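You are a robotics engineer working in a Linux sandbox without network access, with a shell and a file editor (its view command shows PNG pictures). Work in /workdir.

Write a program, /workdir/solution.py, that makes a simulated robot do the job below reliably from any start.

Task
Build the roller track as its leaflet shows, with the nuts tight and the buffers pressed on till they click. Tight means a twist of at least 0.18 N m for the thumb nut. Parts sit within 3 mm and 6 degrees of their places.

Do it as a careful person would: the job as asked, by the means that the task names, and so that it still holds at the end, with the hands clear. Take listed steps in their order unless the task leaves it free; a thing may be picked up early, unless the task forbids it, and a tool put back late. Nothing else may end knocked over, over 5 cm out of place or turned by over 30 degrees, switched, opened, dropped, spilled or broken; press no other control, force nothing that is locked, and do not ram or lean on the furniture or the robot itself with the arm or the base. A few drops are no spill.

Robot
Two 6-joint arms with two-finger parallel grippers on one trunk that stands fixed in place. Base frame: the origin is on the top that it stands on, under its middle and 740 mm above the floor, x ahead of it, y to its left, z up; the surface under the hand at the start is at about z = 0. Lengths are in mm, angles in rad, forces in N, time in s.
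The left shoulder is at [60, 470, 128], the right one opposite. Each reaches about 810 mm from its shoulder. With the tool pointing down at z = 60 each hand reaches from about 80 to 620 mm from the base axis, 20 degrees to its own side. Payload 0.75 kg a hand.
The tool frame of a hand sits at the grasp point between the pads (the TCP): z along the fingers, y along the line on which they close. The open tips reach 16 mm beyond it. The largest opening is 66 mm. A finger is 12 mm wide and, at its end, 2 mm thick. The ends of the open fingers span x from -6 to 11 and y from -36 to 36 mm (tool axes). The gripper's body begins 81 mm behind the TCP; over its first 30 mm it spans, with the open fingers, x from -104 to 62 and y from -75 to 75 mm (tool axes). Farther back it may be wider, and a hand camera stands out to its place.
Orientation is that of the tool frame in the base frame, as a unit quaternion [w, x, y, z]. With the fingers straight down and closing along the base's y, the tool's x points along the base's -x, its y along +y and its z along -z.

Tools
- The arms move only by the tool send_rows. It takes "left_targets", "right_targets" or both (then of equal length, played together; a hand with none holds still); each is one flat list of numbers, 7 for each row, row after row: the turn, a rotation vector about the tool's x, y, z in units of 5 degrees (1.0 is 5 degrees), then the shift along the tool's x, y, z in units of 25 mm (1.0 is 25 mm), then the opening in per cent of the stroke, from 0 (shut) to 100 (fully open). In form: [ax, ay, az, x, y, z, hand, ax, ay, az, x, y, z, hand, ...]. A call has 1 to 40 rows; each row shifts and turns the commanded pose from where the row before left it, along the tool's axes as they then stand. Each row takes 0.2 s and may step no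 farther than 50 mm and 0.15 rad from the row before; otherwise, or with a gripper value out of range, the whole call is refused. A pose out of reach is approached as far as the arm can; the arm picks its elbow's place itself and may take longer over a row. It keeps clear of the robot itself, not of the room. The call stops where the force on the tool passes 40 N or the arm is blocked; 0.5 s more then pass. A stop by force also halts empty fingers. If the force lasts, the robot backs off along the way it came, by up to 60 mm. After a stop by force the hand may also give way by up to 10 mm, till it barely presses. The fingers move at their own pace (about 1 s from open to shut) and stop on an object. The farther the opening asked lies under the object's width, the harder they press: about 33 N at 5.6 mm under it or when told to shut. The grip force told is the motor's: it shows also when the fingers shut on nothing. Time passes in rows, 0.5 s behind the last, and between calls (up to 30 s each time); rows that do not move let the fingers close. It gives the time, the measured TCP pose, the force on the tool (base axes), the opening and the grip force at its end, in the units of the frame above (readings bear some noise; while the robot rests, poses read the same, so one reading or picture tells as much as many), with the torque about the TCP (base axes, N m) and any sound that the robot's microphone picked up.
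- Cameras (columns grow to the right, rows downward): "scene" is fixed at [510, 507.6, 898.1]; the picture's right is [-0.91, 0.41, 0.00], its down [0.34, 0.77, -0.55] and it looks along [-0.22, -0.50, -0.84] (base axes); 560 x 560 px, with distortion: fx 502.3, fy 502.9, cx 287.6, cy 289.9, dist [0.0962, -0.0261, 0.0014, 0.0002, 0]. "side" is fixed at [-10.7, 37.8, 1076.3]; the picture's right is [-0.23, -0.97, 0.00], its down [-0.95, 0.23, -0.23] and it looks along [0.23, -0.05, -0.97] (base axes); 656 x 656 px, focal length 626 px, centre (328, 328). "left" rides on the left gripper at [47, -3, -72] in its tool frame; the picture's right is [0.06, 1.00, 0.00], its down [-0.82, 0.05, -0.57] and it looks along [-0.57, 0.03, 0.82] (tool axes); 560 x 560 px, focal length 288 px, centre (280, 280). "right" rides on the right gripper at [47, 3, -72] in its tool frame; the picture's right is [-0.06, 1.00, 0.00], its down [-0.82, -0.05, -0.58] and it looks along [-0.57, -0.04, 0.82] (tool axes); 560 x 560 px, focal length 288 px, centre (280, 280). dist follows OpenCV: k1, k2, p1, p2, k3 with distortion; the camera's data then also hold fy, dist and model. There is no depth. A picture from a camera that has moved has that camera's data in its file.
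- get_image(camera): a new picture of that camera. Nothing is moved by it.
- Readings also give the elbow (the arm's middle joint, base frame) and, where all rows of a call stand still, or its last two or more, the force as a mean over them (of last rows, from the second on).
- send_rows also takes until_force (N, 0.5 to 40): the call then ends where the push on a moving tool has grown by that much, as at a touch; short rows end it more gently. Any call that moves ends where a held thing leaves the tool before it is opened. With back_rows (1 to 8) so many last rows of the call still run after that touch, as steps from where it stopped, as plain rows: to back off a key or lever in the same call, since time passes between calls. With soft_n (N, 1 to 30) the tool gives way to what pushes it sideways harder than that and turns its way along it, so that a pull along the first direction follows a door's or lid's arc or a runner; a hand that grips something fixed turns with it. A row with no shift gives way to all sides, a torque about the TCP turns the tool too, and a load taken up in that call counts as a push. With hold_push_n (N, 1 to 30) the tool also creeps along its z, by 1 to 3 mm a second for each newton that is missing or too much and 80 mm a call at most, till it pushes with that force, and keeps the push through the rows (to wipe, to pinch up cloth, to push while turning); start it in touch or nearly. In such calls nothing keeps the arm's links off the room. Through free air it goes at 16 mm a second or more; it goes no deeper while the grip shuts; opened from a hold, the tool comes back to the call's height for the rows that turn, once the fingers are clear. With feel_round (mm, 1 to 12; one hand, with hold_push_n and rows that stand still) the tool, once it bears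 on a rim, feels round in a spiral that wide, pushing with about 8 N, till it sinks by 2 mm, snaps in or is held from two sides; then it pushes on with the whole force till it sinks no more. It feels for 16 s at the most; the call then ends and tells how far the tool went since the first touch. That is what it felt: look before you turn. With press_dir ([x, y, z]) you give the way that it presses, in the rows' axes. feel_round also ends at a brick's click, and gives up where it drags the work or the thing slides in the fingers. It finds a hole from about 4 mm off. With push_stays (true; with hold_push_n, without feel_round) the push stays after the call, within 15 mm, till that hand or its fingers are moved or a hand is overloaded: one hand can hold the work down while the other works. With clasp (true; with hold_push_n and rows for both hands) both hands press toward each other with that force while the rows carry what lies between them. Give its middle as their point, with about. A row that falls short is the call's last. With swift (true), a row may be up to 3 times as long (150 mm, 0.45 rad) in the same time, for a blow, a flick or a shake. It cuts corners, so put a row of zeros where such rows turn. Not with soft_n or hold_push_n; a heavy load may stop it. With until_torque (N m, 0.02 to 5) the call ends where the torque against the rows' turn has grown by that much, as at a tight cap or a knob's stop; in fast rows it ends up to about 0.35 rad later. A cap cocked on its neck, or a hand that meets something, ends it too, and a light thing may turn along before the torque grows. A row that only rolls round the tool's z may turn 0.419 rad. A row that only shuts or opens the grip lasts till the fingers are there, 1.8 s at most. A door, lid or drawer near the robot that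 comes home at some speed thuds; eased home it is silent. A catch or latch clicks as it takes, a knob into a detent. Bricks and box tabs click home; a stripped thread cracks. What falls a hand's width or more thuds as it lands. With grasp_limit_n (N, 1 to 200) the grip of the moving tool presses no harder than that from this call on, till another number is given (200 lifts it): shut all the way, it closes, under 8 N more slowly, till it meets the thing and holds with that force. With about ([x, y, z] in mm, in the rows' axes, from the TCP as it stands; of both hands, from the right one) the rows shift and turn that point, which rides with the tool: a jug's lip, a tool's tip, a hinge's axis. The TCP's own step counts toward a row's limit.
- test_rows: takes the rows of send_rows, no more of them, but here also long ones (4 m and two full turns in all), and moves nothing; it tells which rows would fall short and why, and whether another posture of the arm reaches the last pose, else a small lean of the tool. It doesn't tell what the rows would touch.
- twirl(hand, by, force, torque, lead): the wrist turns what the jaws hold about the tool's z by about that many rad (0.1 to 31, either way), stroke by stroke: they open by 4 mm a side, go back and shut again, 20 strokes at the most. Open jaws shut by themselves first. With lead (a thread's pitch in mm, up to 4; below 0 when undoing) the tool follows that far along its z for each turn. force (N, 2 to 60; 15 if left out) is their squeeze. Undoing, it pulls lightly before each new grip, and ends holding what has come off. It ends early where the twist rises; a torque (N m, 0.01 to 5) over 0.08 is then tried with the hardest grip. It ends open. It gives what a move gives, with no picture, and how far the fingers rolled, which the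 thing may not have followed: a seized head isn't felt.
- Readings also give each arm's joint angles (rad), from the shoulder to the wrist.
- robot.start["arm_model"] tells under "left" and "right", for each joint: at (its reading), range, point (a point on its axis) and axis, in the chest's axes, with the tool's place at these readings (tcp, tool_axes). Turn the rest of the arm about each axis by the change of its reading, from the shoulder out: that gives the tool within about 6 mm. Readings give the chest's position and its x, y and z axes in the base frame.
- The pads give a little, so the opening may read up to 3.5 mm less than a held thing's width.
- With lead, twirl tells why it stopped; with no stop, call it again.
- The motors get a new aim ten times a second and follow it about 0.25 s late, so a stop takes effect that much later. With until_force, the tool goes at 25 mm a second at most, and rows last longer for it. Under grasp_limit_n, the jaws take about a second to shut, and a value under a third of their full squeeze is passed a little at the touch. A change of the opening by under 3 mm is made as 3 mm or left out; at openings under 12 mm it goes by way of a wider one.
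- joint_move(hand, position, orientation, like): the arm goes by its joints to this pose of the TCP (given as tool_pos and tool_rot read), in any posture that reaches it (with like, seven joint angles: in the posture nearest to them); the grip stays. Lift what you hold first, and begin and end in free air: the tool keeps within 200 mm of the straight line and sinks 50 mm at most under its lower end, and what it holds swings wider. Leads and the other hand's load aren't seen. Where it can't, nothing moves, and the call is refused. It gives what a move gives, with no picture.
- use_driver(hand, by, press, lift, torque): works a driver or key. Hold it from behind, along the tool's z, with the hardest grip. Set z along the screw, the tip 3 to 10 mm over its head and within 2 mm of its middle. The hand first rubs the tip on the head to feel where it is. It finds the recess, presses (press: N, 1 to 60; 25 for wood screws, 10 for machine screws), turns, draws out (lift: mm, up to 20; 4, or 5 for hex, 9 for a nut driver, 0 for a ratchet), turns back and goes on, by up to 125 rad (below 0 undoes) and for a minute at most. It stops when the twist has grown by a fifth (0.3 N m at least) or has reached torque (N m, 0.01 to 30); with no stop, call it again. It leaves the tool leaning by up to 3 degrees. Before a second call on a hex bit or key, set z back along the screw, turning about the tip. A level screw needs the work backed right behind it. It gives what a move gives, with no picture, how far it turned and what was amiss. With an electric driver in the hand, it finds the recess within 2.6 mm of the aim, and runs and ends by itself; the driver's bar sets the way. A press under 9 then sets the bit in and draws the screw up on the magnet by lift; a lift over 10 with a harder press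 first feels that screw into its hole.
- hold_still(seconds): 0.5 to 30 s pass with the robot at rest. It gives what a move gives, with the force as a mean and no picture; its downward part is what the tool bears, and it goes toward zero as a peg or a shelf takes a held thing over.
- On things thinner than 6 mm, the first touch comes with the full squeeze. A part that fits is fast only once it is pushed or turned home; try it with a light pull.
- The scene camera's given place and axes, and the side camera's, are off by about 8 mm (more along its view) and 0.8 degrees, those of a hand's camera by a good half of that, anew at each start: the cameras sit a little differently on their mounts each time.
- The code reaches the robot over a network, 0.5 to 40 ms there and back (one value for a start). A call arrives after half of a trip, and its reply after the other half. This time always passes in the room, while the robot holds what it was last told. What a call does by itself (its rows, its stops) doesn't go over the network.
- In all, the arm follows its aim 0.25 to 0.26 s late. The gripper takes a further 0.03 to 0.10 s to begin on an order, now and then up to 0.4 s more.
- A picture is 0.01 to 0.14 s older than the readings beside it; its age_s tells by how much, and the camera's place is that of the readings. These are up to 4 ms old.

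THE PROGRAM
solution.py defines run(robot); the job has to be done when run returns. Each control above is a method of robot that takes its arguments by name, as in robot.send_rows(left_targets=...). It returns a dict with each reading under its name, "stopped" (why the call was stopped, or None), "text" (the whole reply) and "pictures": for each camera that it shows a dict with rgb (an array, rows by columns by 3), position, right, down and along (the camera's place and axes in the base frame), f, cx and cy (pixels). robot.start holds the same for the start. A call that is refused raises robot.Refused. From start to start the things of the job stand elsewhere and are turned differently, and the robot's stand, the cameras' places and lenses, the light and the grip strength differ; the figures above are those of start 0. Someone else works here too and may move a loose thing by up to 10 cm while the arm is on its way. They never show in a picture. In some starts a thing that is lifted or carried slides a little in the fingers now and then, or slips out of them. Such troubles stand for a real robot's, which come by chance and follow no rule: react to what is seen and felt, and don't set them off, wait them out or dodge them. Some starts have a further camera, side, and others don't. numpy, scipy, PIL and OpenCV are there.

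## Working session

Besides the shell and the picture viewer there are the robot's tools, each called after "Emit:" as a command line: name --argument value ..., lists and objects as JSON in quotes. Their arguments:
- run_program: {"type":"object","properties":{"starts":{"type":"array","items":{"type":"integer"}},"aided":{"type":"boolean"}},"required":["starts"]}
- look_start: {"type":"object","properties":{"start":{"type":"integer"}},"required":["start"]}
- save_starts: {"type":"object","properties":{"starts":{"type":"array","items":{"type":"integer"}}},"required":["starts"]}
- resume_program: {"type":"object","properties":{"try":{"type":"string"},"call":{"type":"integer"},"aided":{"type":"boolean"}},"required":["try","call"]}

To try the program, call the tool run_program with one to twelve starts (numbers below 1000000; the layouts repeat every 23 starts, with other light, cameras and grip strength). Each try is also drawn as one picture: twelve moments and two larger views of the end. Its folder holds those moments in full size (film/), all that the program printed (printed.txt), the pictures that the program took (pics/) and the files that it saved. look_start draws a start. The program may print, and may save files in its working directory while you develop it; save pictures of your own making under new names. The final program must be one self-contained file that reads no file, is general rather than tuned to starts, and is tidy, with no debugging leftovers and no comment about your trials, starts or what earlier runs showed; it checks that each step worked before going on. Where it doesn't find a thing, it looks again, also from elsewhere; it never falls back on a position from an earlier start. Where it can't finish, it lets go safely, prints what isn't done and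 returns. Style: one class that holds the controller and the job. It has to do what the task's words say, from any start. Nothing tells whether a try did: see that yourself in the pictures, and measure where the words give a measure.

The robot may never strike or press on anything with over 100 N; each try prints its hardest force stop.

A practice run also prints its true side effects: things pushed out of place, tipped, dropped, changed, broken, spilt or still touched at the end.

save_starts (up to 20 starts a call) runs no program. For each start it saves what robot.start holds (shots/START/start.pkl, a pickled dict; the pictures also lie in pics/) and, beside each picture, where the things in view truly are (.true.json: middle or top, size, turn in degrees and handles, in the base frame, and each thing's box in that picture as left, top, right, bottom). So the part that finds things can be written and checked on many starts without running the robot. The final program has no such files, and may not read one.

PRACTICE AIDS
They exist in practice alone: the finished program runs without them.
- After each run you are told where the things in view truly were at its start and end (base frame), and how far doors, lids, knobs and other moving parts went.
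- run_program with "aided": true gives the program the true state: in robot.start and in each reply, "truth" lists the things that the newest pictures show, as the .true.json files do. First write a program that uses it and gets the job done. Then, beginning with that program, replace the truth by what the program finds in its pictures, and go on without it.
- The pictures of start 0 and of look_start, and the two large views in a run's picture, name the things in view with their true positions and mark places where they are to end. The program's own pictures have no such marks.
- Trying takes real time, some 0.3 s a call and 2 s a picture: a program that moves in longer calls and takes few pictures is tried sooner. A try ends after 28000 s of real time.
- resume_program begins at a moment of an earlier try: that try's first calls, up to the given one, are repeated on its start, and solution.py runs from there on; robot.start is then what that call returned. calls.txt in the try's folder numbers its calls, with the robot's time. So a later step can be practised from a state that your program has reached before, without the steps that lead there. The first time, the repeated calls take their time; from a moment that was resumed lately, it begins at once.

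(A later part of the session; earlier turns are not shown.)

Emit:
run_program --starts '[1]' --aided true

```text
start 1: the program ran to its end; ended at 217 s after 183 calls; force stops 0; side effects: none; picture: runs/007_start1/film.png
truly, at the start (base frame, mm): track frame middle [189.0, -99.0, 38.0], turned -83.0 degrees; steel roller middle [229.0, 248.0, 22.0], turned 20.0 degrees; steel roller middle [311.0, 278.0, 22.0], turned 20.0 degrees; brake roller middle [187.0, 232.0, 22.0], turned 20.0 degrees; steel roller middle [394.0, 308.0, 22.0], turned 20.0 degrees; steel roller middle [270.0, 263.0, 22.0], turned 20.0 degrees; brake roller middle [353.0, 293.0, 22.0], turned 20.0 degrees; guide rail middle [421.0, -63.0, 9.0], turned -90.0 degrees; guide rail middle [491.0, -40.0, 9.0], turned -86.0 degrees; stop plate middle [399.0, -333.0, 45.0], turned -97.0 degrees; route flag middle [386.0, -439.0, 66.0], turned -97.0 degrees; rubber buffer middle [365.0, -146.0, 11.0], turned 29.0 degrees; thumb nut middle [238.0, -417.0, 9.0], turned -23.0 degrees; thumb nut middle [256.0, -488.0, 9.0], turned -133.0 degrees; rubber buffer middle [483.0, -266.0, 11.0], turned -36.0 degrees; thumb nut middle [141.0, -323.0, 9.0], turned -80.0 degrees
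truly, at the end (base frame, mm): track frame middle [189.0, -99.0, 38.0], turned -83.0 degrees; steel roller middle [229.0, 248.0, 22.0], turned 20.0 degrees; steel roller middle [311.0, 278.0, 22.0], turned 20.0 degrees; brake roller middle [187.0, 232.0, 22.0], turned 20.0 degrees; steel roller middle [394.0, 308.0, 22.0], turned 20.0 degrees; steel roller middle [270.0, 263.0, 22.0], turned 20.0 degrees; brake roller middle [353.0, 293.0, 22.0], turned 20.0 degrees; guide rail middle [421.0, -63.0, 9.0], turned -90.0 degrees; guide rail middle [491.0, -40.0, 9.0], turned -86.0 degrees; stop plate middle [399.0, -333.0, 45.0], turned -97.0 degrees; route flag middle [386.0, -439.0, 66.0], turned -97.0 degrees; rubber buffer middle [365.0, -146.0, 11.0], turned 29.0 degrees; thumb nut middle [238.0, -417.0, 9.0], turned -23.0 degrees; thumb nut middle [256.0, -488.0, 9.0], turned -133.0 degrees; rubber buffer middle [483.0, -266.0, 11.0], turned -36.0 degrees; thumb nut middle [141.0, -323.0, 9.0], turned -80.0 degrees
 5 [ 0.6  0.2 -0.9 -0.2  0.3 -0.1] e [-3.2  7.2 -2.5  1.9  0.7 -1.6] lag [  6.2  30.7 -47.6   7.4  49.3  11.1]
   6 [0.6 0.4 0.5 0.3 0.  0.1] e [-3.8 -0.6 -1.2  3.5 -1.5 -7.4] lag [ -4.2  50.1 -60.8  14.7  47.1   5.3]
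   7 [-0.9  0.   0.7  0.3 -0.2  0.1] e [ 3.  -7.5  3.4  0.3 -2.2  1.4] lag [ -1.2  43.2 -57.4  15.   39.1   4.6]
   8 [-0.5 -0.8 -0.2 -0.3 -0.1 -0.2] e [ 3.6 -0.6  1.3 -4.8  2.6  8.8] lag [  8.2  22.6 -45.1   9.9  41.7  12.1]
   0 [ -0.5  -0.8 -10.2  -0.3  -0.1  -0.2] e [  3.7  13.7  25.9  -4.8 -36.3   8.8] lag [  8.2  22.6 -45.1   9.9  41.7  12.1]
   1 [ 0.2 -0.7 -0.7  0.   0.   0.2] e [-3.5 -0.1  2.6  0.8 -2.  -7.6] lag [  4.7  44.1 -42.5  10.6  39.4   4.4]
   2 [ 0.  -0.5 -0.   0.1  0.   0.1] e [-2.8 -1.7  1.4  1.6 -0.3 -6. ] lag [ -3.5  42.4 -41.1  11.4  39.1  -4.5]
   3 [-0.1  0.8  1.2  0.2 -0.1 -0.4] e [ 2.  -2.2 -2.5  1.   1.6  8.5] lag [ -1.5  19.2 -43.6  14.4  41.    4. ]
   4 [ 0.6  0.  -1.2 -0.4  0.2  0.1] e [-0.4  8.8 -2.7 -1.7  1.7 -0.7] lag [  3.9  27.9 -59.4  11.8  48.6   7.4]
   5 [ 0.2 -0.  -0.1  0.1 -0.   0. ] e [-1.2 -0.4  0.5  0.7 -1.2 -1.9] lag [  3.   47.  -58.9  10.1  47.4   6.2]

[190.8, -282.5, 153.0] [190.8, -282.5, 153.1] 0.6999999999999886 time: 215.0
left_tool_pos: [222.7, 338.9, 224.1]
left_tool_rot: [-0.148, -0.017, 0.988, -0.045]
left_contact_force: [1.2, -1.8, -2.6]
left_wrist_torque: [-0.05, -0.07, 0.0]
left_grip_width: 66.1
left_
right hand would fall short: row 8, 9, 10, 11, 12 (row 8: the arm is stretched; short by 49.0 mm and 0.0 rad; no clear posture reaches the last pose from here)
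time: 217.1
left_tool_pos: [222.7, 338.9, 224.1]
left_tool_rot: [-0.148, -0.017, 0.988, -0.045]
left_contact_force: [0.7, -0.5, -0.7]
left_wrist_torque: [-0.08, -0.1, -0.01]
left_grip_width: 66.1
left_grip_force: 0.0
left_joint angles: [0.471, -0.365, 0.0, 1.986, 0.22, 1.742, 0.518]
left_elbow: [14.1, 493.1, 429.9]
right_tool_pos: [347.1, -305.0, 384.0]
right_tool_rot: [-0.034, 0.053, 0.998, 0.009]
right_contact_force: [-4.6, -1.6, -4.7]
right_wrist_torque: [0.02, -0.09, 0.01]
right_grip_width: 66.1
right_grip_force: 0.1
right_joint angles: [0.49, 0.098, 0.0, 0.902, 0.063, 2.19, 0.632]
right_elbow: [138.0, -428.1, 421.0]
right hand out of reach, approached as far as the arm can: row 8 (row 8: joint 5 at its end (1 is at the shoulder); short by 16.0 mm and 0.0 rad)
right joints allow a turn about the tool's z of: [2.269, -3.665]
chest position: [0.0, -0.1, 128.0]
chest axes: [[1.0, 0.0, 0.0], [0.0, 1.0, 0.0], [0.0, 0.0, 1.0]]
```

```bash
cd /workdir; ls; ls dev; wc -l dev/*.py; cat dev/kin.py
```

```text
dev
pics
runs
shots
solution.py
start0
__pycache__
an1.py
an2.py
an3.py
an4.py
ba.py
ba0.py
core0.py
ctl.py
fing.pkl
fing0.py
fing1.py
fit1.pkl
fit2.pkl
fit3.pkl
frame0.py
kin.py
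mont.py
par1.pkl
par2.pkl
t1.py
t2.py
truthlib.py
util.py
vis.py
zoom.py
   27 dev/an1.py
   26 dev/an2.py
   33 dev/an3.py
   24 dev/an4.py
   34 dev/ba.py
   32 dev/ba0.py
  114 dev/core0.py
   32 dev/ctl.py
   38 dev/fing0.py
   31 dev/fing1.py
   26 dev/frame0.py
   29 dev/kin.py
   18 dev/mont.py
   20 dev/t1.py
   24 dev/t2.py
    7 dev/truthlib.py
   10 dev/util.py
  119 dev/vis.py
   12 dev/zoom.py
  656 total
import numpy as np
from scipy.spatial.transform import Rotation as Rot
def q2R(q): return Rot.from_quat([q[1],q[2],q[3],q[0]]).as_matrix()
import cv2
def rv(v): return cv2.Rodrigues(np.asarray(v,float))[0]
def lg(R): return Rot.from_matrix(R).as_rotvec()
def Rz(a): c,s=np.cos(a),np.sin(a); return np.array([[c,-s,0],[s,c,0],[0,0,1.]])
def Ry(a): c,s=np.cos(a),np.sin(a); return np.array([[c,0,s],[0,1.,0],[-s,0,c]])
def Rx(a): c,s=np.cos(a),np.sin(a); return np.array([[1.,0,0],[0,c,-s],[0,s,c]])
DOWN=np.diag([-1.,1,-1])
def ori(yaw=0,pitch=0,roll=0): return Rz(np.radians(yaw))@Ry(np.radians(pitch))@Rx(np.radians(roll))@DOWN
def TT(R,p):
    T=np.eye(4);T[:3,:3]=R;T[:3,3]=p;return T
SG={'left':-1,'right':1}
L1=np.array([59.5,0,300.]);L2=300.;L3=199.7;ZS=128.
def fk(h,q,full=False):
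    s=SG[h]; p0=np.array([60,-470.*s,ZS]); R1=Rz(s*q[0]); R2=R1@Ry(q[1]); p1=p0+R2@L1
    R3=R2@Ry(q[2]); p2=p1+R3[:,2]*L2; R4=R3@Rz(s*q[3]); R5=R4@Ry(q[4]); R6=R5@Rz(s*q[5]); p=p2+R6[:,2]*L3
    if not full: return TT(R6,p)
    ax=np.array([[0,0,s],R1[:,1],R1[:,1],s*R3[:,2],R4[:,1],s*R5[:,2]]); pts=np.array([p0,p0,p1,p2,p2,p2])
    return TT(R6,p),np.vstack([np.cross(ax,p-pts).T,ax.T]),ax,pts
def ik(h,T,q6=0):
    s=SG[h]; w=T[:3,3]-T[:3,2]*L3-[60,-470.*s,ZS]; a=np.arctan2(w[1],w[0]); r=np.hypot(w[0],w[1]); d=np.hypot(r,w[2]); l1=np.linalg.norm(L1)
    c=(d*d-l1*l1-L2*L2)/(2*l1*L2)
    e=np.arccos(np.clip(c,-1,1)); up=np.arctan2(r,w[2])-np.arctan2(L2*np.sin(e),l1+L2*np.cos(e)); o=np.arctan2(L1[0],L1[2])
    q1=up-o;q2=e+o
    M=(Rz(a)@Ry(q1+q2)).T@T[:3,:3]
    b=np.arccos(np.clip(M[2,2],-1,1)); r1=np.arctan2(M[1,2],M[0,2]); r2=np.arctan2(M[2,1],-M[2,0])
    return np.array([s*a,q1,q2,s*r1,b,s*r2])
```

```bash
cd /workdir; cat dev/core0.py; cat dev/vis.py
```

```text
import pickle,time
from vis import *
import frame0
FRAME=frame0.frame(pickle.load(open('/workdir/dev/par2.pkl','rb')))
MOUNT={'left':TT(rv(np.radians([-28.0,-26.5,83.5])),[51.5,-1,-76.5]),'right':TT(rv(np.radians([-26.8,-28.8,90.5])),[52.5,2.5,-77.5])}
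def finger_shape(w):
    L=[]
    for s in(1,-1):
        A,B,G,A2,K=[np.array((x,s*(w/2+y),z)) for x,y,z in((9,-.05,15.5),(-1.43,-.1,15.97),(-26.14,6.82,-51.7),(8.54,2.26,14.8),(19.03,24.84,-37))]
        L+=[(A,B,8),(B,G,40),(A2+(K-A2)*.03,A2+(K-A2)*(.9 if w>45 else .7),30)]
    return shape(L)
HULLS=[[(9,0,16),(-1.5,0,16),(9,2.4,16),(-1.5,2.4,16),(-27,6.8,-52),(-27,30,-52),(19.5,25,-37),(18.5,5.5,-37)],
 [(x,y,z) for x,z in((19,-37),(25,-42),(28,-52),(24,-78),(-22,-78),(-26,-55)) for y in(6.5,33)]]
def finger_mask(f,c,X,w):
    m=np.zeros((560,560),np.uint8)
    for s in(1,-1):
        for H in HULLS:
            Q=apply(inv(X),(np.array(H)+[0,w/2,0])*[1,s,1]);cv2.fillConvexPoly(m,cv2.convexHull((Q[:,:2]/Q[:,2:]*f+c).astype(np.int32)),1)
    return cv2.dilate(m,np.ones((7,7),np.uint8))>0
BAND=np.array([3.3,14,7.5,2,4,3.3])*1e-3
MID=np.array([0,-4,-1,3,0,0])*1e-3
class Core:
    def __init__(s,r):
        s.r=r;s.read=r.start;s.log=[];s.grip={h:100 for h in SG};s.cmd={h:s.reading(h) for h in SG}
        s.x=np.zeros(39);s.obs=[];s.mount={h:(MOUNT[h],np.diag([4,4,4,.015,.015,.015])**2) for h in SG};s.mid={h:MID.copy() for h in SG};s.frame0=np.eye(4)
    def reading(s,h): return TT(q2R(s.read[h+'_tool_rot']),s.read[h+'_tool_pos'])
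    def joints(s,h):
        q=np.delete(s.read[h+'_joint angles'],2);T,J,_,_=fk(h,q,True);M=s.reading(h);w=np.r_[[1/.15]*3,[1/.0012]*3]
        e=np.r_[M[:3,3]-T[:3,3],lg(M[:3,:3]@T[:3,:3].T)];A=J*w[:,None]
        return q+np.linalg.solve(A.T@A+np.eye(6)/.0007**2,A.T@(e*w))
    def arm(s,h,x=None):
        y=(s.x if x is None else x)[:36].reshape(2,18)[int(h=='right')];P=TT(np.eye(3),[60,-470*SG[h],80])
        return y[:6],twist(y[6:12])@s.mount[h][0],P@twist(y[12:])@TT(np.eye(3),-P[:3,3])
    def pose(s,h,q=None,x=None):
        d,X,B=s.arm(h,x);return B@fk(h,(s.joints(h) if q is None else q)+d)
    def solve(s,h,T):
        d,X,B=s.arm(h);return ik(h,inv(B)@T)-d
    def send(s,h,qs,g=None,still=0,**k):
        if g is not None: s.grip[h]=g
        rows=[];T=s.cmd[h]
        for q in qs:
            N=fk(h,q);D=inv(T)@N;rows+=list(np.degrees(lg(D[:3,:3]))/5)+list(D[:3,3]/25)+[s.grip[h]];T=N
        rows+=[0,0,0,0,0,0,s.grip[h]]*still
        s.read=s.r.send_rows(**{h+'_targets':[float(x) for x in rows]},**k);s.cmd[h]=T
        s.log.append(dict(kind='move',h=h,cmd=T,tag='',rep={a:b for a,b in s.read.items() if a not in('pictures','truth')}))
        if s.read['stopped']: print('STOP',s.read['stopped']);s.cmd[h]=s.reading(h)
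    def path(s,h,T,step=40):
        q0=ik(h,s.cmd[h]);q1=s.solve(h,T)+s.mid[h];A=s.cmd[h];B=fk(h,q1);u=np.linspace(0,1,61)
        def param(T,q):
            az=SG[h]*q[0];M=Rz(-az)@T[:3,:3];z=M[:,2];ax=np.cross([0,0,-1],z);v=ax/(np.linalg.norm(ax)+1e-12)*np.arccos(np.clip(-z[2],-1,1));K=DOWN@rv(v).T@M
            roll=np.arctan2(K[1,0],K[0,0]);roll+=2*np.pi*np.round((SG[h]*q[5]-roll)/2/np.pi);w=T[:3,3]-T[:3,2]*L3-[60,-470*SG[h],0]
            return np.r_[az,np.hypot(w[0],w[1]),T[2,3],v,roll]
        a,b=param(A,q0),param(B,q1)
        def at(t):
            p=a+(b-a)*t;R=Rz(p[0])@rv(p[3:6])@DOWN@Rz(p[6]);P=Rz(p[0])[:,0]*p[1]+[60,-470*SG[h],0]+R[:,2]*L3;P[2]=p[2];return TT(R,P)
        Ts=[at(t) for t in np.linspace(0,1,13)];D=[untwist(inv(m)@n) for m,n in zip(Ts,Ts[1:])]
        n=int(np.ceil(max(max(np.linalg.norm(d[:3])/step,np.linalg.norm(d[3:])/.14) for d in D)*12+1e-6))
        ts=np.cumsum([.5]+[1]*max(n-1,0)+[.5,.15]);return [ik(h,at(t)) for t in ts/ts[-1]]
    def go(s,h,T,g=None,step=40,still=0,**k):
        qs=s.path(h,T,step)
        while len(qs)>38: s.send(h,qs[:30],g,**k);qs=qs[30:]
        s.send(h,qs,g,still,**k)
    def settle(s,h,T,tol=.4,tries=8,verbose=False):
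        goal=s.solve(h,T);prev=None
        for i in range(tries+1):
            q=s.joints(h);P=s.pose(h,q);err=np.r_[T[:3,3]-P[:3,3],lg(T[:3,:3]@P[:3,:3].T)];e=goal-q;c=ik(h,s.cmd[h]);lag=c-q
            if verbose: print('  ',i,(err*[1,1,1,57,57,57]).round(1),'e',(e*1e3).round(1),'lag',(lag*1e3).round(1))
            if (np.hypot(*err[:2])<tol and abs(err[2])<2.5*tol and np.linalg.norm(err[3:])<tol*.015) or i==tries: return i,err
            if prev is not None:
                d=q-prev;slid=abs(d)>.002;s.mid[h]=np.where(slid,.5*s.mid[h]+.5*(lag-np.sign(d)*BAND),s.mid[h])
            sg=np.sign(e);edge=s.mid[h]+sg*BAND*.75
            new=goal+np.where(sg*lag>sg*edge,lag,edge)
            s.send(h,[np.where(abs(e)>np.array([.6,.8,.8,1.2,1.2,2])*1e-3,new,c)]);prev=q
    def look(s,h,tag='',mask=True):
        o=s.r.get_image(camera=h);p=o['pictures'][h];q=s.joints(h);X=s.arm(h)[1];w=s.read[h+'_grip_width']
        v=make_view(p,finger_mask(p['f'],279.5,X,w) if mask else None);v.hand=h;v.q=q;v.w=w;v.tool=s.pose(h,q);v.T=v.tool@X
        s.log.append(dict(kind='pic',h=h,tag=tag,pic=p,truth=o.get('truth'),q=q,w=w,T=v.T,tool=v.tool,X=X,F=getattr(s,'frame',None)));return v
    def fit_mount(s,h):
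        T0,cov=s.mount[h];H=inv(cov);T=inv(T0);g=np.zeros(6);base=None
        for opening in(100,45):
            s.send(h,[],opening,1);v=s.look(h,'finger',False);S=finger_shape(v.w)
            r=locate(v,S,T,cov) if base is None else refine(v,S,T,cov);r=refine(v,S,T,cov,r.T,plan=((2,.6),(2,.5)))
            cov=inv(inv(cov)+r.info*2);T=r.T;base=T;print('mount',h,round(r.score,2),inv(T)[:3,3].round(2))
        s.mount[h]=(inv(T),cov+np.diag([.1,.05,.15,.0005,.0005,.0005])**2);s.send(h,[],100,1)
    def predict(s,h,q,x): return inv(s.pose(h,q,x)@s.arm(h,x)[1])@s.frame0@twist([x[36],x[37],0,0,0,x[38]])
    def linear(s,h,q):
        T=s.predict(h,q,s.x);Ti=inv(T);J=np.zeros((6,39));k=18*(h=='right')
        for i in[*range(k,k+18),36,37,38]: x=s.x.copy();x[i]+=1e-4;J[:,i]=untwist(Ti@s.predict(h,q,x))/1e-4
        return T,J
    def adjust(s,rounds=3):
        P=np.diag(([.02,.015,.015,.06,.025,.06]+[1]*6+[1.5,1.5,1.5,.007,.007,.007])*2+[25,25,.1])**2
        for k,h in((6,'left'),(24,'right')): P[k:k+6,k:k+6]=s.mount[h][1]
        W=inv(P)
        for it in range(rounds):
            H=W.copy();g=-W@s.x;chi=[]
            for v in s.obs:
                T,J=s.linear(v.hand,v.q);A=adj(inv(T));R=inv(inv(v.fit.info+1e-6*np.eye(6))+A@np.diag([.15]*3+[.0006]*3)**2@A.T);e=untwist(inv(T)@v.fit.T);chi.append(e@R@e)
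                if it>1: R=R/max(1,chi[-1]/15)
                H+=J.T@R@J;g+=J.T@R@e
            s.x=s.x+np.linalg.solve(H,g)
        s.P=inv(H);s.frame=s.frame0@twist([s.x[36],s.x[37],0,0,0,s.x[38]]);return chi
    def aim(s,target,yaw,pitch,roll,dist):
        R=ori(yaw,pitch,roll);return TT(R,np.array(target)-R@np.array([-.42,0,.9])*dist)
    def calibrate(s,h):
        sg=SG[h];c=s.frame[:3,3]+[0,0,40];a=np.degrees(np.arctan2(c[1]+470*sg,c[0]-60))
        for yaw,pitch,roll,dist,dy in((0,30,0,200,-30),(a-90*sg+30*sg,20,10,150,-70),(-20*sg,5,15,130,-40),(a,25,0,190,0),(a+50*sg,10,-15,140,-50),(a+50*sg,20,25,130,30),(a,0,0,130,-20),(10*sg,20,25,130,40)):
            for back in range(0,200,10):
                T=s.aim(c+[0,(dy-back)*sg,0],yaw,pitch,roll*sg,dist)
                if s.solve(h,T)[2]>.6: break
            s.go(h,T,still=1);v=s.look(h,'cal');T0,J=s.linear(h,v.q);cov=J@s.P@J.T*1.5+np.diag([.3]*3+[.001]*3)**2
            v.fit=locate(v,FRAME,T0,cov);r=refine(v,FRAME,v.fit.T,np.eye(6)*100,plan=((3,1),(2,.6)));v.fit=r
            if r.score>.72: s.obs.append(v)
            chi=s.adjust();print(h,T[:3,3].round(),round(r.score,2),r.n,(untwist(inv(T0)@r.T)*[1,1,1,57,57,57]).round(1),np.round(chi[-1:],1))
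    def save(s): pickle.dump(s.log,open('log.pkl','wb'))
import cv2, numpy as np
from types import SimpleNamespace as NS
from kin import *
inv=np.linalg.inv
def twist(x): return TT(rv(x[3:]),x[:3])
def untwist(T): return np.r_[T[:3,3],lg(T[:3,:3])]
def apply(T,P): return np.asarray(P,float)@T[:3,:3].T+T[:3,3]
def skew(v): return np.array([[0,-v[2],v[1]],[v[2],0,-v[0]],[-v[1],v[0],0.]])
def adj(T):
    A=np.zeros((6,6));A[:3,:3]=A[3:,3:]=T[:3,:3];A[:3,3:]=skew(T[:3,3])@T[:3,:3];return A
def make_view(pic,mask=None):
    rgb=pic['rgb'].astype(np.float32); level=np.median(rgb[::8,::8].sum(2))/3+10
    img=cv2.GaussianBlur(np.log(rgb+0.25*level),(0,0),0.7)
    gx=cv2.Sobel(img,-1,1,0)/8; gy=cv2.Sobel(img,-1,0,1)/8
    J=cv2.GaussianBlur(np.dstack([(gx*gx-gy*gy).sum(2),2*(gx*gy).sum(2),(gx*gx+gy*gy).sum(2)]),(0,0),0.9)
    o=J[...,:2]/(J[...,2:]+0.03**2)
    v=NS(rgb=pic['rgb'],img=img,lin=cv2.GaussianBlur(rgb/level,(0,0),0.6),o=o,f=pic['f'],c=np.array([pic['cx']-.5,pic['cy']-.5]),free=np.ones(rgb.shape[:2],bool) if mask is None else ~mask)
    return v
def proj(v,P): return P[...,:2]/np.maximum(P[...,2:],1e-3)*v.f+v.c
def shape(lines=(),boxes=(),cyls=(),circles=(),step=4.):
    P=[np.zeros((0,3))];D=[np.zeros((0,3))]
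    for ln in lines:
        a,b=np.array(ln[0],float),np.array(ln[1],float); n=ln[2] if len(ln)>2 else max(2,int(np.linalg.norm(b-a)/step))
        P.append(a+np.outer((np.arange(n)+1)/(n+1),b-a));D.append(np.tile((b-a)/np.linalg.norm(b-a),(n,1)))
    for k,c,r,n in circles:
        a=np.arange(n)*2*np.pi/n;u,w=np.eye(3)[(k+1)%3],np.eye(3)[(k+2)%3]
        P.append(np.array(c)+r*(np.outer(np.cos(a),u)+np.outer(np.sin(a),w)));D.append(np.outer(-np.sin(a),u)+np.outer(np.cos(a),w))
    return NS(P=np.vstack(P),D=np.vstack(D),boxes=np.sort(np.array(boxes,float).reshape(-1,2,3),1),cyls=list(cyls))
def outline(s,eye):
    P=[s.P];D=[s.D]
    for k,c,r,h,n in s.cyls:
        if not n: continue
        a=np.eye(3)[k];d=eye-c;d=d-a*(d@a);l=np.linalg.norm(d)
        u=d/l; co=min(r/l,1);w=np.cross(a,u)*np.sqrt(1-co*co)
        for sg in(1,-1):
            P.append(np.array(c)+r*(co*u+sg*w)+np.outer((np.arange(n)+1)/(n+1)*2*h-h,a));D.append(np.tile(a,(n,1)))
    return np.vstack(P),np.vstack(D)
def hidden(s,P,eye,grow=-0.25):
    d=eye-P; d=np.where(abs(d)<1e-9,1e-9,d); out=np.zeros(len(P),bool)
    if len(s.boxes):
        t0=(s.boxes[:,0]-grow-P[:,None])/d[:,None];t1=(s.boxes[:,1]+grow-P[:,None])/d[:,None]
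        out|=(np.maximum(np.minimum(t0,t1).max(2),0)<np.minimum(np.maximum(t0,t1).min(2),1)).any(1)
    for k,c,r,h,n in s.cyls:
        i=[(k+1)%3,(k+2)%3];o=P-c
        A=(d[:,i]**2).sum(1);B=(o[:,i]*d[:,i]).sum(1)/A;q=B*B-((o[:,i]**2).sum(1)-(r+grow)**2)/A;w=np.sqrt(np.maximum(q,0))
        t0=(-h-grow-o[:,k])/d[:,k];t1=(h+grow-o[:,k])/d[:,k]
        out|=np.maximum(np.maximum(np.minimum(t0,t1),-B-w),0)<np.minimum(np.minimum(np.maximum(t0,t1),-B+w),1)
    return out
def normals(v,T,P,D):
    Q=apply(T,P);uv=proj(v,Q);t=proj(v,Q+0.1*D@T[:3,:3].T)-uv;l=np.linalg.norm(t,axis=1,keepdims=True)+1e-9
    return Q,uv,t[:,::-1]/l*[1,-1],l[:,0]*10*Q[:,2]/v.f
def infree(v,uv):
    h,w=v.free.shape;i=np.rint(np.clip(uv,-1,w)).astype(int)
    return (i.min(-1)>=3)&(i[...,0]<w-3)&(i[...,1]<h-3)&v.free[i[...,1].clip(0,h-1),i[...,0].clip(0,w-1)]
def visible(v,s,T,others=()):
    eye=inv(T)[:3,3];P,D=outline(s,eye);Q,uv,n,l=normals(v,T,P,D)
    ok=(Q[:,2]>15)&infree(v,uv)&(l>0.25)
    ok[ok]=~hidden(s,P[ok],eye)
    for s2,T2 in others: ok[ok]=~hidden(s2,apply(inv(T2),Q[ok]),inv(T2)[:3,3],1.)
    return P,D,ok
def sample(img,uv): 
    uv=uv.astype(np.float32); return cv2.remap(img,uv[...,0],uv[...,1],cv2.INTER_LINEAR,borderMode=cv2.BORDER_REPLICATE)
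def edges(v,uv,n,reach,K=3):
    s=np.arange(-reach-1.5,reach+1.6,0.5);g=uv[:,None]+s[:,None]*n[:,None];t=n[:,None,::-1]*[1,-1]
    pr=sum(sample(v.lin,g+t*k) for k in(-1,0,1))/3
    d=np.linalg.norm(pr[:,2:]-pr[:,:-2],axis=2);s=s[1:-1]
    rel=d/(np.linalg.norm(pr[:,1:-1],axis=2)+0.4)
    a,b,c=d[:,:-2],d[:,1:-1],d[:,2:];pk=(b>a)&(b>=c)&infree(v,g[:,2:-2])
    off=s[1:-1]+0.25*(a-c)/np.minimum(a-2*b+c,-1e-9);w=np.where(pk,rel[:,1:-1],0)
    i=np.argsort(-w,1)[:,:K];w=np.take_along_axis(w,i,1);off=np.take_along_axis(off,i,1)
    w=w**2/(w**2+0.025**2)*(w/(w[:,:1]+1e-9))**0.5
    return np.where(w>0,off,0),w
def jac(v,T,P,Q,n):
    g=np.c_[n,-(n*Q[:,:2]).sum(1)/Q[:,2]]*(v.f/Q[:,2:])@T[:3,:3]
    return np.c_[g,np.cross(P,g)]
def refine(v,s,T0,cov,T=None,others=(),plan=((5,2.5),(3,1.2),(2,.7))):
    T=T0 if T is None else T; W=inv(cov)
    for reach,sg in plan:
        P,D,ok=visible(v,s,T,others);P,D=P[ok],D[ok]
        if len(P)<6: return NS(T=T,score=0,n=0,hits=0,info=np.zeros((6,6)))
        Q,uv,n,_=normals(v,T,P,D);off,w=edges(v,uv,n,reach);J=jac(v,T,P,Q,n);x=np.zeros(6);x0=untwist(inv(T0)@T)
        for it in range(6):
            r=off-(J@x)[:,None];k=w*np.exp(-r*r/(2*sg*sg));k=k/(k.sum(1,keepdims=True)+0.25)
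            H=(J.T*k.sum(1))@J/max(sg,1)**2;x=np.linalg.solve(H+W,J.T@(k*off).sum(1)/max(sg,1)**2-W@x0)
        T=T@twist(x)
    hit=(w*np.exp(-r*r/2)).max(1)
    return NS(T=T,score=hit.mean(),hits=hit.sum(),n=len(P),info=H,rms=np.sqrt((k*r*r).sum()/k.sum()))
def search(v,s,T0,cov,others=(),tries=3000,keep=4,seed=0):
    P,D,ok=visible(v,s,T0,others);rng=np.random.default_rng(seed)
    if ok.sum()<6: return [T0]
    i=rng.permutation(np.flatnonzero(ok))[:300];P,D=P[i],D[i]
    Q,uv,n,_=normals(v,T0,P,D);c2=np.c_[n[:,0]**2-n[:,1]**2,2*n[:,0]*n[:,1]].astype(np.float32)
    L=np.linalg.cholesky(cov);J=np.vstack([jac(v,T0,P,Q,np.tile(e,(len(P),1))) for e in np.eye(2)])@L
    ev,V=np.linalg.eigh(J.T@J/len(P));spread=np.sqrt(np.maximum(ev,1e-9));L=L@V
    def score(Z,o):
        X=Z@L.T;R=T0[:3,:3]@Rot.from_rotvec(X[:,3:]).as_matrix();t=X[:,:3]@T0[:3,:3].T+T0[:3,3]
        u=proj(v,(P@R.transpose(0,2,1)+t[:,None]).astype(np.float32))
        return (cv2.remap(o,u[...,0].astype(np.float32),u[...,1].astype(np.float32),cv2.INTER_LINEAR)*c2).sum(2).mean(1)
    o=v.o*v.free[...,None];blur=float(np.clip(spread.max()/5,1,4))
    Z=rng.normal(size=(tries,6));Z[0]=0
    sc=score(Z,cv2.GaussianBlur(o,(0,0),blur));m=24
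    best=[]
    for j in np.argsort(-sc):
        if all(np.linalg.norm((Z[j]-b)*spread)>1.5*blur for b in best): best.append(Z[j])
        if len(best)==m: break
    Z=np.array(best)
    for b in (blur,blur*.8,blur*.6,blur*.5,blur*.3,blur*.3):
        ob=cv2.GaussianBlur(o,(0,0),max(b,.6));C=Z[:,None]+rng.normal(size=(len(Z),40,6))*np.minimum(0.5,0.7*max(b,.8)/spread);C[:,0]=Z
        sc=score(C.reshape(-1,6),ob).reshape(len(Z),-1)*np.exp(-(C*C).sum(2)/150);Z=C[np.arange(len(Z)),sc.argmax(1)];Z=Z[np.argsort(-sc.max(1))[:max(keep,len(Z)*3//4)]]
    return [T0@twist(L@z) for z in Z[:keep]]
def locate(v,s,T0,cov,others=(),**k):
    return max((refine(v,s,T0,cov,T,others) for T in search(v,s,T0,cov,others,**k)),key=lambda r:r.score*min(r.n,60))
def draw(v,items,k=1,box=None,gain=1.4):
    x0,y0,x1,y1=box or (0,0,v.rgb.shape[1],v.rgb.shape[0])
    im=cv2.warpAffine(np.ascontiguousarray(v.rgb[:,:,::-1]),np.array([[k,0,-x0*k],[0,k,-y0*k]],float),(int((x1-x0)*k),int((y1-y0)*k)),flags=cv2.INTER_CUBIC);im=np.clip(im*float(gain),0,255).astype(np.uint8)
    for j,(s,T) in enumerate(items):
        P,D,ok=visible(v,s,T,[it for it in items if it[0] is not s and len(it[0].boxes)+len(it[0].cyls)]);Q,uv,n,_=normals(v,T,P[ok],D[ok]);t=n[:,::-1]*[1,-1]
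        for a,b in zip((uv-[x0,y0])*k,t): cv2.line(im,tuple(np.rint((a-b*1.5)*16).astype(int)),tuple(np.rint((a+b*1.5)*16).astype(int)),[(0,0,255),(0,255,0),(255,0,255),(255,255,0)][j%4],1,cv2.LINE_AA,4)
    return im
```

```bash
cd /workdir; cat dev/frame0.py; cat dev/ba.py; cat dev/util.py; cat dev/truthlib.py; cat solution.py
```

```text
from vis import *
PAR=dict(La=168.5,Lb=-168.5,Yo=87,Ym=76,Yi=64.5,H=49,sA=63.8,sB=-116.3,Ys=76,Zs=76,rs=4,rt=3,Xp=131.9,Yp=32,Zp=45,rp=3.5,rq=2.5,c1a=148.1,c1b=114.5,c2a=15.4,c2b=-21.6,c3a=-114.2,c3b=-152.1,Zc=28,n6=86.4,p=45,nw=5.2,nb=4,Zn=39,xs=154.8,sw=4.2,sb=3.3,Zb=20,kx0=118.5,kx1=138.3,Zk=73,ky0=70,ky1=83,Z0=0)
def frame(p):
    p=NS(**p);L=[];B=[];Cy=[];Ci=[]
    for s in(1,-1):
        yo,ym,yi=s*p.Yo,s*p.Ym,s*p.Yi
        L+=[((p.Lb,yo,p.H),(p.La,yo,p.H),60),((p.Lb,ym,p.H),(p.La,ym,p.H),0)]
        for x in(p.La,p.Lb): L+=[((x,yo,p.H),(x,yi,p.H),8),((x,yo,0),(x,yo,p.H),5),((x,yi,0),(x,yi,p.H),5)]
        L+=[((p.Lb,yi,p.Z0),(p.La,yi,p.Z0),20),((p.Lb,yo,p.Z0),(p.La,yo,p.Z0),20)]
        gaps=[(p.n6-i*p.p,p.nw,p.nb,p.Zn) for i in range(5,-1,-1)]+[(p.xs,p.sw,p.sb,p.Zb)]
        x=p.Lb;B+=[((p.Lb,ym,0),(p.La,yo,p.H))]
        for i,(c,w,b,z) in enumerate(gaps):
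            L+=[((x,yi,p.H),(c-w,yi,p.H),3 if i==0 else 8),((c-w,yi,p.H),(c-w,ym,p.H),3),((c+w,yi,p.H),(c+w,ym,p.H),3),((c-b,yi,z),(c+b,yi,z),2),((c-b,yi,z),(c-b,yi,p.H-3),2),((c+b,yi,z),(c+b,yi,p.H-3),2)]
            B+=[((x,yi,0),(c-w,ym,p.H)),((c-w,yi,0),(c+w,ym,z))];x=c+w
        L+=[((x,yi,p.H),(p.La,yi,p.H),2)];B+=[((x,yi,0),(p.La,ym,p.H))]
        for x in(p.sA,p.sB):
            Cy.append((2,np.array([x,s*p.Ys,(60+p.Zs-1.5)/2]),p.rs,(p.Zs-1.5-60)/2,4));Cy.append((2,np.array([x,s*p.Ys,(p.H+58)/2]),p.rl,(58-p.H)/2,4));Ci.append((2,(x,s*p.Ys,p.Zs),p.rt,10))
        Cy.append((2,np.array([p.Xp,s*p.Yp,(p.Ze+p.Zp-2)/2]),p.rp,(p.Zp-2-p.Ze)/2,4));Ci.append((2,(p.Xp,s*p.Yp,p.Zp),p.rq,8))
    for a,b,p.Zc in((p.c1a,p.c1b,p.Ze),(p.c2a,p.c2b,p.Zc),(p.c3a,p.c3b,p.Zc)):
        B.append(((a,-p.Yi,0),(b,p.Yi,p.Zc)))
        for x in(a,b): L+=[((x,-p.Yi,p.Zc),(x,p.Yi,p.Zc),25),((x,-p.Yi,p.Z0),(x,p.Yi,p.Z0),12)]
        for s in(1,-1): L.append(((a,s*p.Yi,p.Zc),(b,s*p.Yi,p.Zc),8))
    B.append(((p.kx0,p.ky0,p.H),(p.kx1,p.ky1,p.Zk)))
    c=[(p.kx0,p.ky0),(p.kx1,p.ky0),(p.kx1,p.ky1),(p.kx0,p.ky1)]
    for i in range(4): L+=[((*c[i],p.Zk),(*c[i-1],p.Zk),4),((*c[i],p.H),(*c[i-1],p.H),4),((*c[i],p.H),(*c[i],p.Zk),4)]
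    return shape(L,B,Cy,Ci)
from vis import *
def ba(build,par,free,views,Ts,plan,covs=None,T0s=None,pw=0.05,verbose=True,others=None):
    par=dict(par);p0=np.array([par.get(k,0) for k in free],float)
    for reach,sg in plan:
        S=build(par);Sd=[build({**par,k:par[k]+0.05}) if k not in('f','cx','cy') else None for k in free];data=[]
        for j,(v,T) in enumerate(zip(views,Ts)):
            P,D,ok=visible(v,S,T,others[j] if others else ());eye=inv(T)[:3,3]
            Q,uv,n,_=normals(v,T,P[ok],D[ok]);off,w=edges(v,uv,n,reach);J=jac(v,T,P[ok],Q,n)
            cols=[]
            for k,s in zip(free,Sd):
                if k=='f': cols.append(((uv-v.c)*n).sum(1)/v.f)
                elif k=='cx': cols.append(n[:,0])
                elif k=='cy': cols.append(n[:,1])
                else: cols.append((J[:,:3]*(outline(s,eye)[0][ok]-P[ok])).sum(1)/0.05)
            data.append((off,w,J,np.array(cols).T))
        y=np.zeros(len(free));X=np.zeros((len(views),6));cur=np.array([par.get(k,0) for k in free])
        for it in range(6):
            H=np.eye(len(free))*pw;g=-pw*(cur-p0);keep=[];rs=[];hit=[]
            for j,((off,w,J,G),x) in enumerate(zip(data,X)):
                r=off-(J@x+G@y)[:,None];k=w*np.exp(-r*r/(2*sg*sg));k=k/(k.sum(1,keepdims=True)+0.25);W=k.sum(1);b=(k*off).sum(1)
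                Wp=inv(covs[j]) if covs else np.eye(6)*1e-3;x0=untwist(inv(T0s[j])@Ts[j]) if T0s else np.zeros(6)
                A=inv((J.T*W)@J+Wp);B=(J.T*W)@G;a=J.T@b-Wp@x0
                H+=(G.T*W)@G-B.T@A@B;g+=G.T@b-B.T@A@a;keep.append((A,B,a));rs.append(np.sqrt((k*r*r).sum()/k.sum()));hit.append((w*np.exp(-r*r/2)).max(1).mean())
            y=np.linalg.solve(H,g);X=np.array([A@(a-B@y) for A,B,a in keep])
        for k,d in zip(free,y):
            par[k]=par.get(k,0)+d
            for v in views:
                if k=='f': v.f+=d
                if k=='cx': v.c=v.c+[d,0]
                if k=='cy': v.c=v.c+[0,d]
        Ts=[T@twist(x) for T,x in zip(Ts,X)]
        if verbose: print(reach,sg,'rms',np.mean(rs).round(3),'hit',np.mean(hit).round(3),'min',np.min(hit).round(2))
    print({k:round(float(par[k]),2) for k in par})
    return par,Ts
import pickle, cv2, numpy as np
from kin import *
from mont import mont
from zoom import zoom
np.set_printoptions(linewidth=200,suppress=True,precision=3)
def load(run): return pickle.load(open(f'/workdir/runs/{run}/log.pkl','rb'))
def Mt(r,h): return TT(q2R(r[h+'_tool_rot']),r[h+'_tool_pos'])
def camT(p): return TT(np.array([p['right'],p['down'],p['along']]).T,p['position'])
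def bgr(p): return np.ascontiguousarray(p['rgb'][:,:,::-1])
inv=np.linalg.inv
import json,glob
def truth(i):
    T={}
    for f in glob.glob(f'/workdir/shots/{i}/pics/*.true.json'):
        for t in json.load(open(f))['things']:
            T[(t['name'],tuple(t['centre']))]=t
    return [T[k] for k in sorted(T)]
import sys; sys.path.insert(0,'/workdir/dev')
from core0 import *
np.set_printoptions(suppress=True,linewidth=200)
def run(robot):
    c=Core(robot)
    try: job(c,robot)
    finally: c.save()
def job(c,robot):
    TH=lambda n:[t for t in robot.start['truth'] if t['name']==n]
    fr=TH('track frame')[0];c.frame0=TT(Rz(np.radians(fr['yaw'])),fr['centre'][:2]+[0])
    park={h:TT(ori(0,20),[250,-340*SG[h],240]) for h in SG}
    for h in SG: c.go(h,park[h]);c.fit_mount(h)
    c.adjust()
    for h in SG: c.calibrate(h);c.go(h,park[h])
    print(np.round(c.adjust(),1),c.x[:36].reshape(6,6)*100,c.frame)
    def tour(h,tag,p,views):
        for yaw,pitch,roll,dist in views:
            T=c.aim(p,yaw,pitch,roll,dist)
            if c.solve(h,T)[2]<.5 or abs(c.solve(h,T)[5])>3: print('skip',tag,yaw);continue
            U=T.copy();U[2,3]=max(U[2,3],c.pose(h)[2,3]);c.go(h,U);c.go(h,T,still=1);c.look(h,tag)
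        T=c.pose(h);T[2,3]=200;c.go(h,T)
    c.go('right',TT(ori(0),[280,-130,200]))
    for yaw in(0,60,90,150):
        c.go('right',TT(ori(yaw),[280,-130,200]),g=100 if yaw<80 else 40,still=2)
        c.go('left',TT(ori(-90,-35),[280,130,230]),still=1);c.look('left','grip');c.log[-1]['other']=c.pose('right');c.log[-1]['ow']=c.read['right_grip_width']
    c.go('right',park['right'],g=100)
    tour('left','rail',TH('guide rail')[0]['centre'],[(0,20,-20,200),(-60,0,0,170)])
    c.go('left',park['left'])
    tour('right','rail',TH('guide rail')[0]['centre'],[(0,20,20,200),(20,0,20,150),(90,0,0,150),(60,-10,0,130),(0,0,20,110)])
    p=np.array(TH('stop plate')[0]['centre'])+[0,-30,0]
    tour('right','stand',p,[(0,30,0,190),(0,0,0,150),(50,10,0,150),(90,20,0,170),(130,10,0,150),(170,10,0,150),(90,10,0,150),(0,10,0,150),(-50,10,0,150),(-90,10,0,150),(0,-20,0,170)])
    tour('right','leaf',[500,-150,60],[(10,0,0,220),(30,-10,0,220)])
    for p,y in(([300,-60,140],0),([250,-100,120],10),([350,-120,130],90),([200,-300,120],40)):
        T=TT(ori(y),p);c.go('right',T);c.settle('right',T,verbose=True)
        T[2,3]-=10;c.settle('right',T,verbose=True);print()
    T=TT(ori(0),[200,-280,150]);c.go('right',T);t=c.read['time']
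    o=robot.joint_move(hand='right',position=c.read['right_tool_pos'],orientation=c.read['right_tool_rot']);print(c.read['right_tool_pos'],o['right_tool_pos'],o['time']-t,o['text'][:200])
    print(robot.test_rows(right_targets=[0,0,0,0,2,0,100]*12)['text'])
    print(robot.send_rows(right_targets=[0,0,0,-1.9,0,-.3,100]*3+[0,0,0,0,0,-1.9,100]*12)['text'])
```

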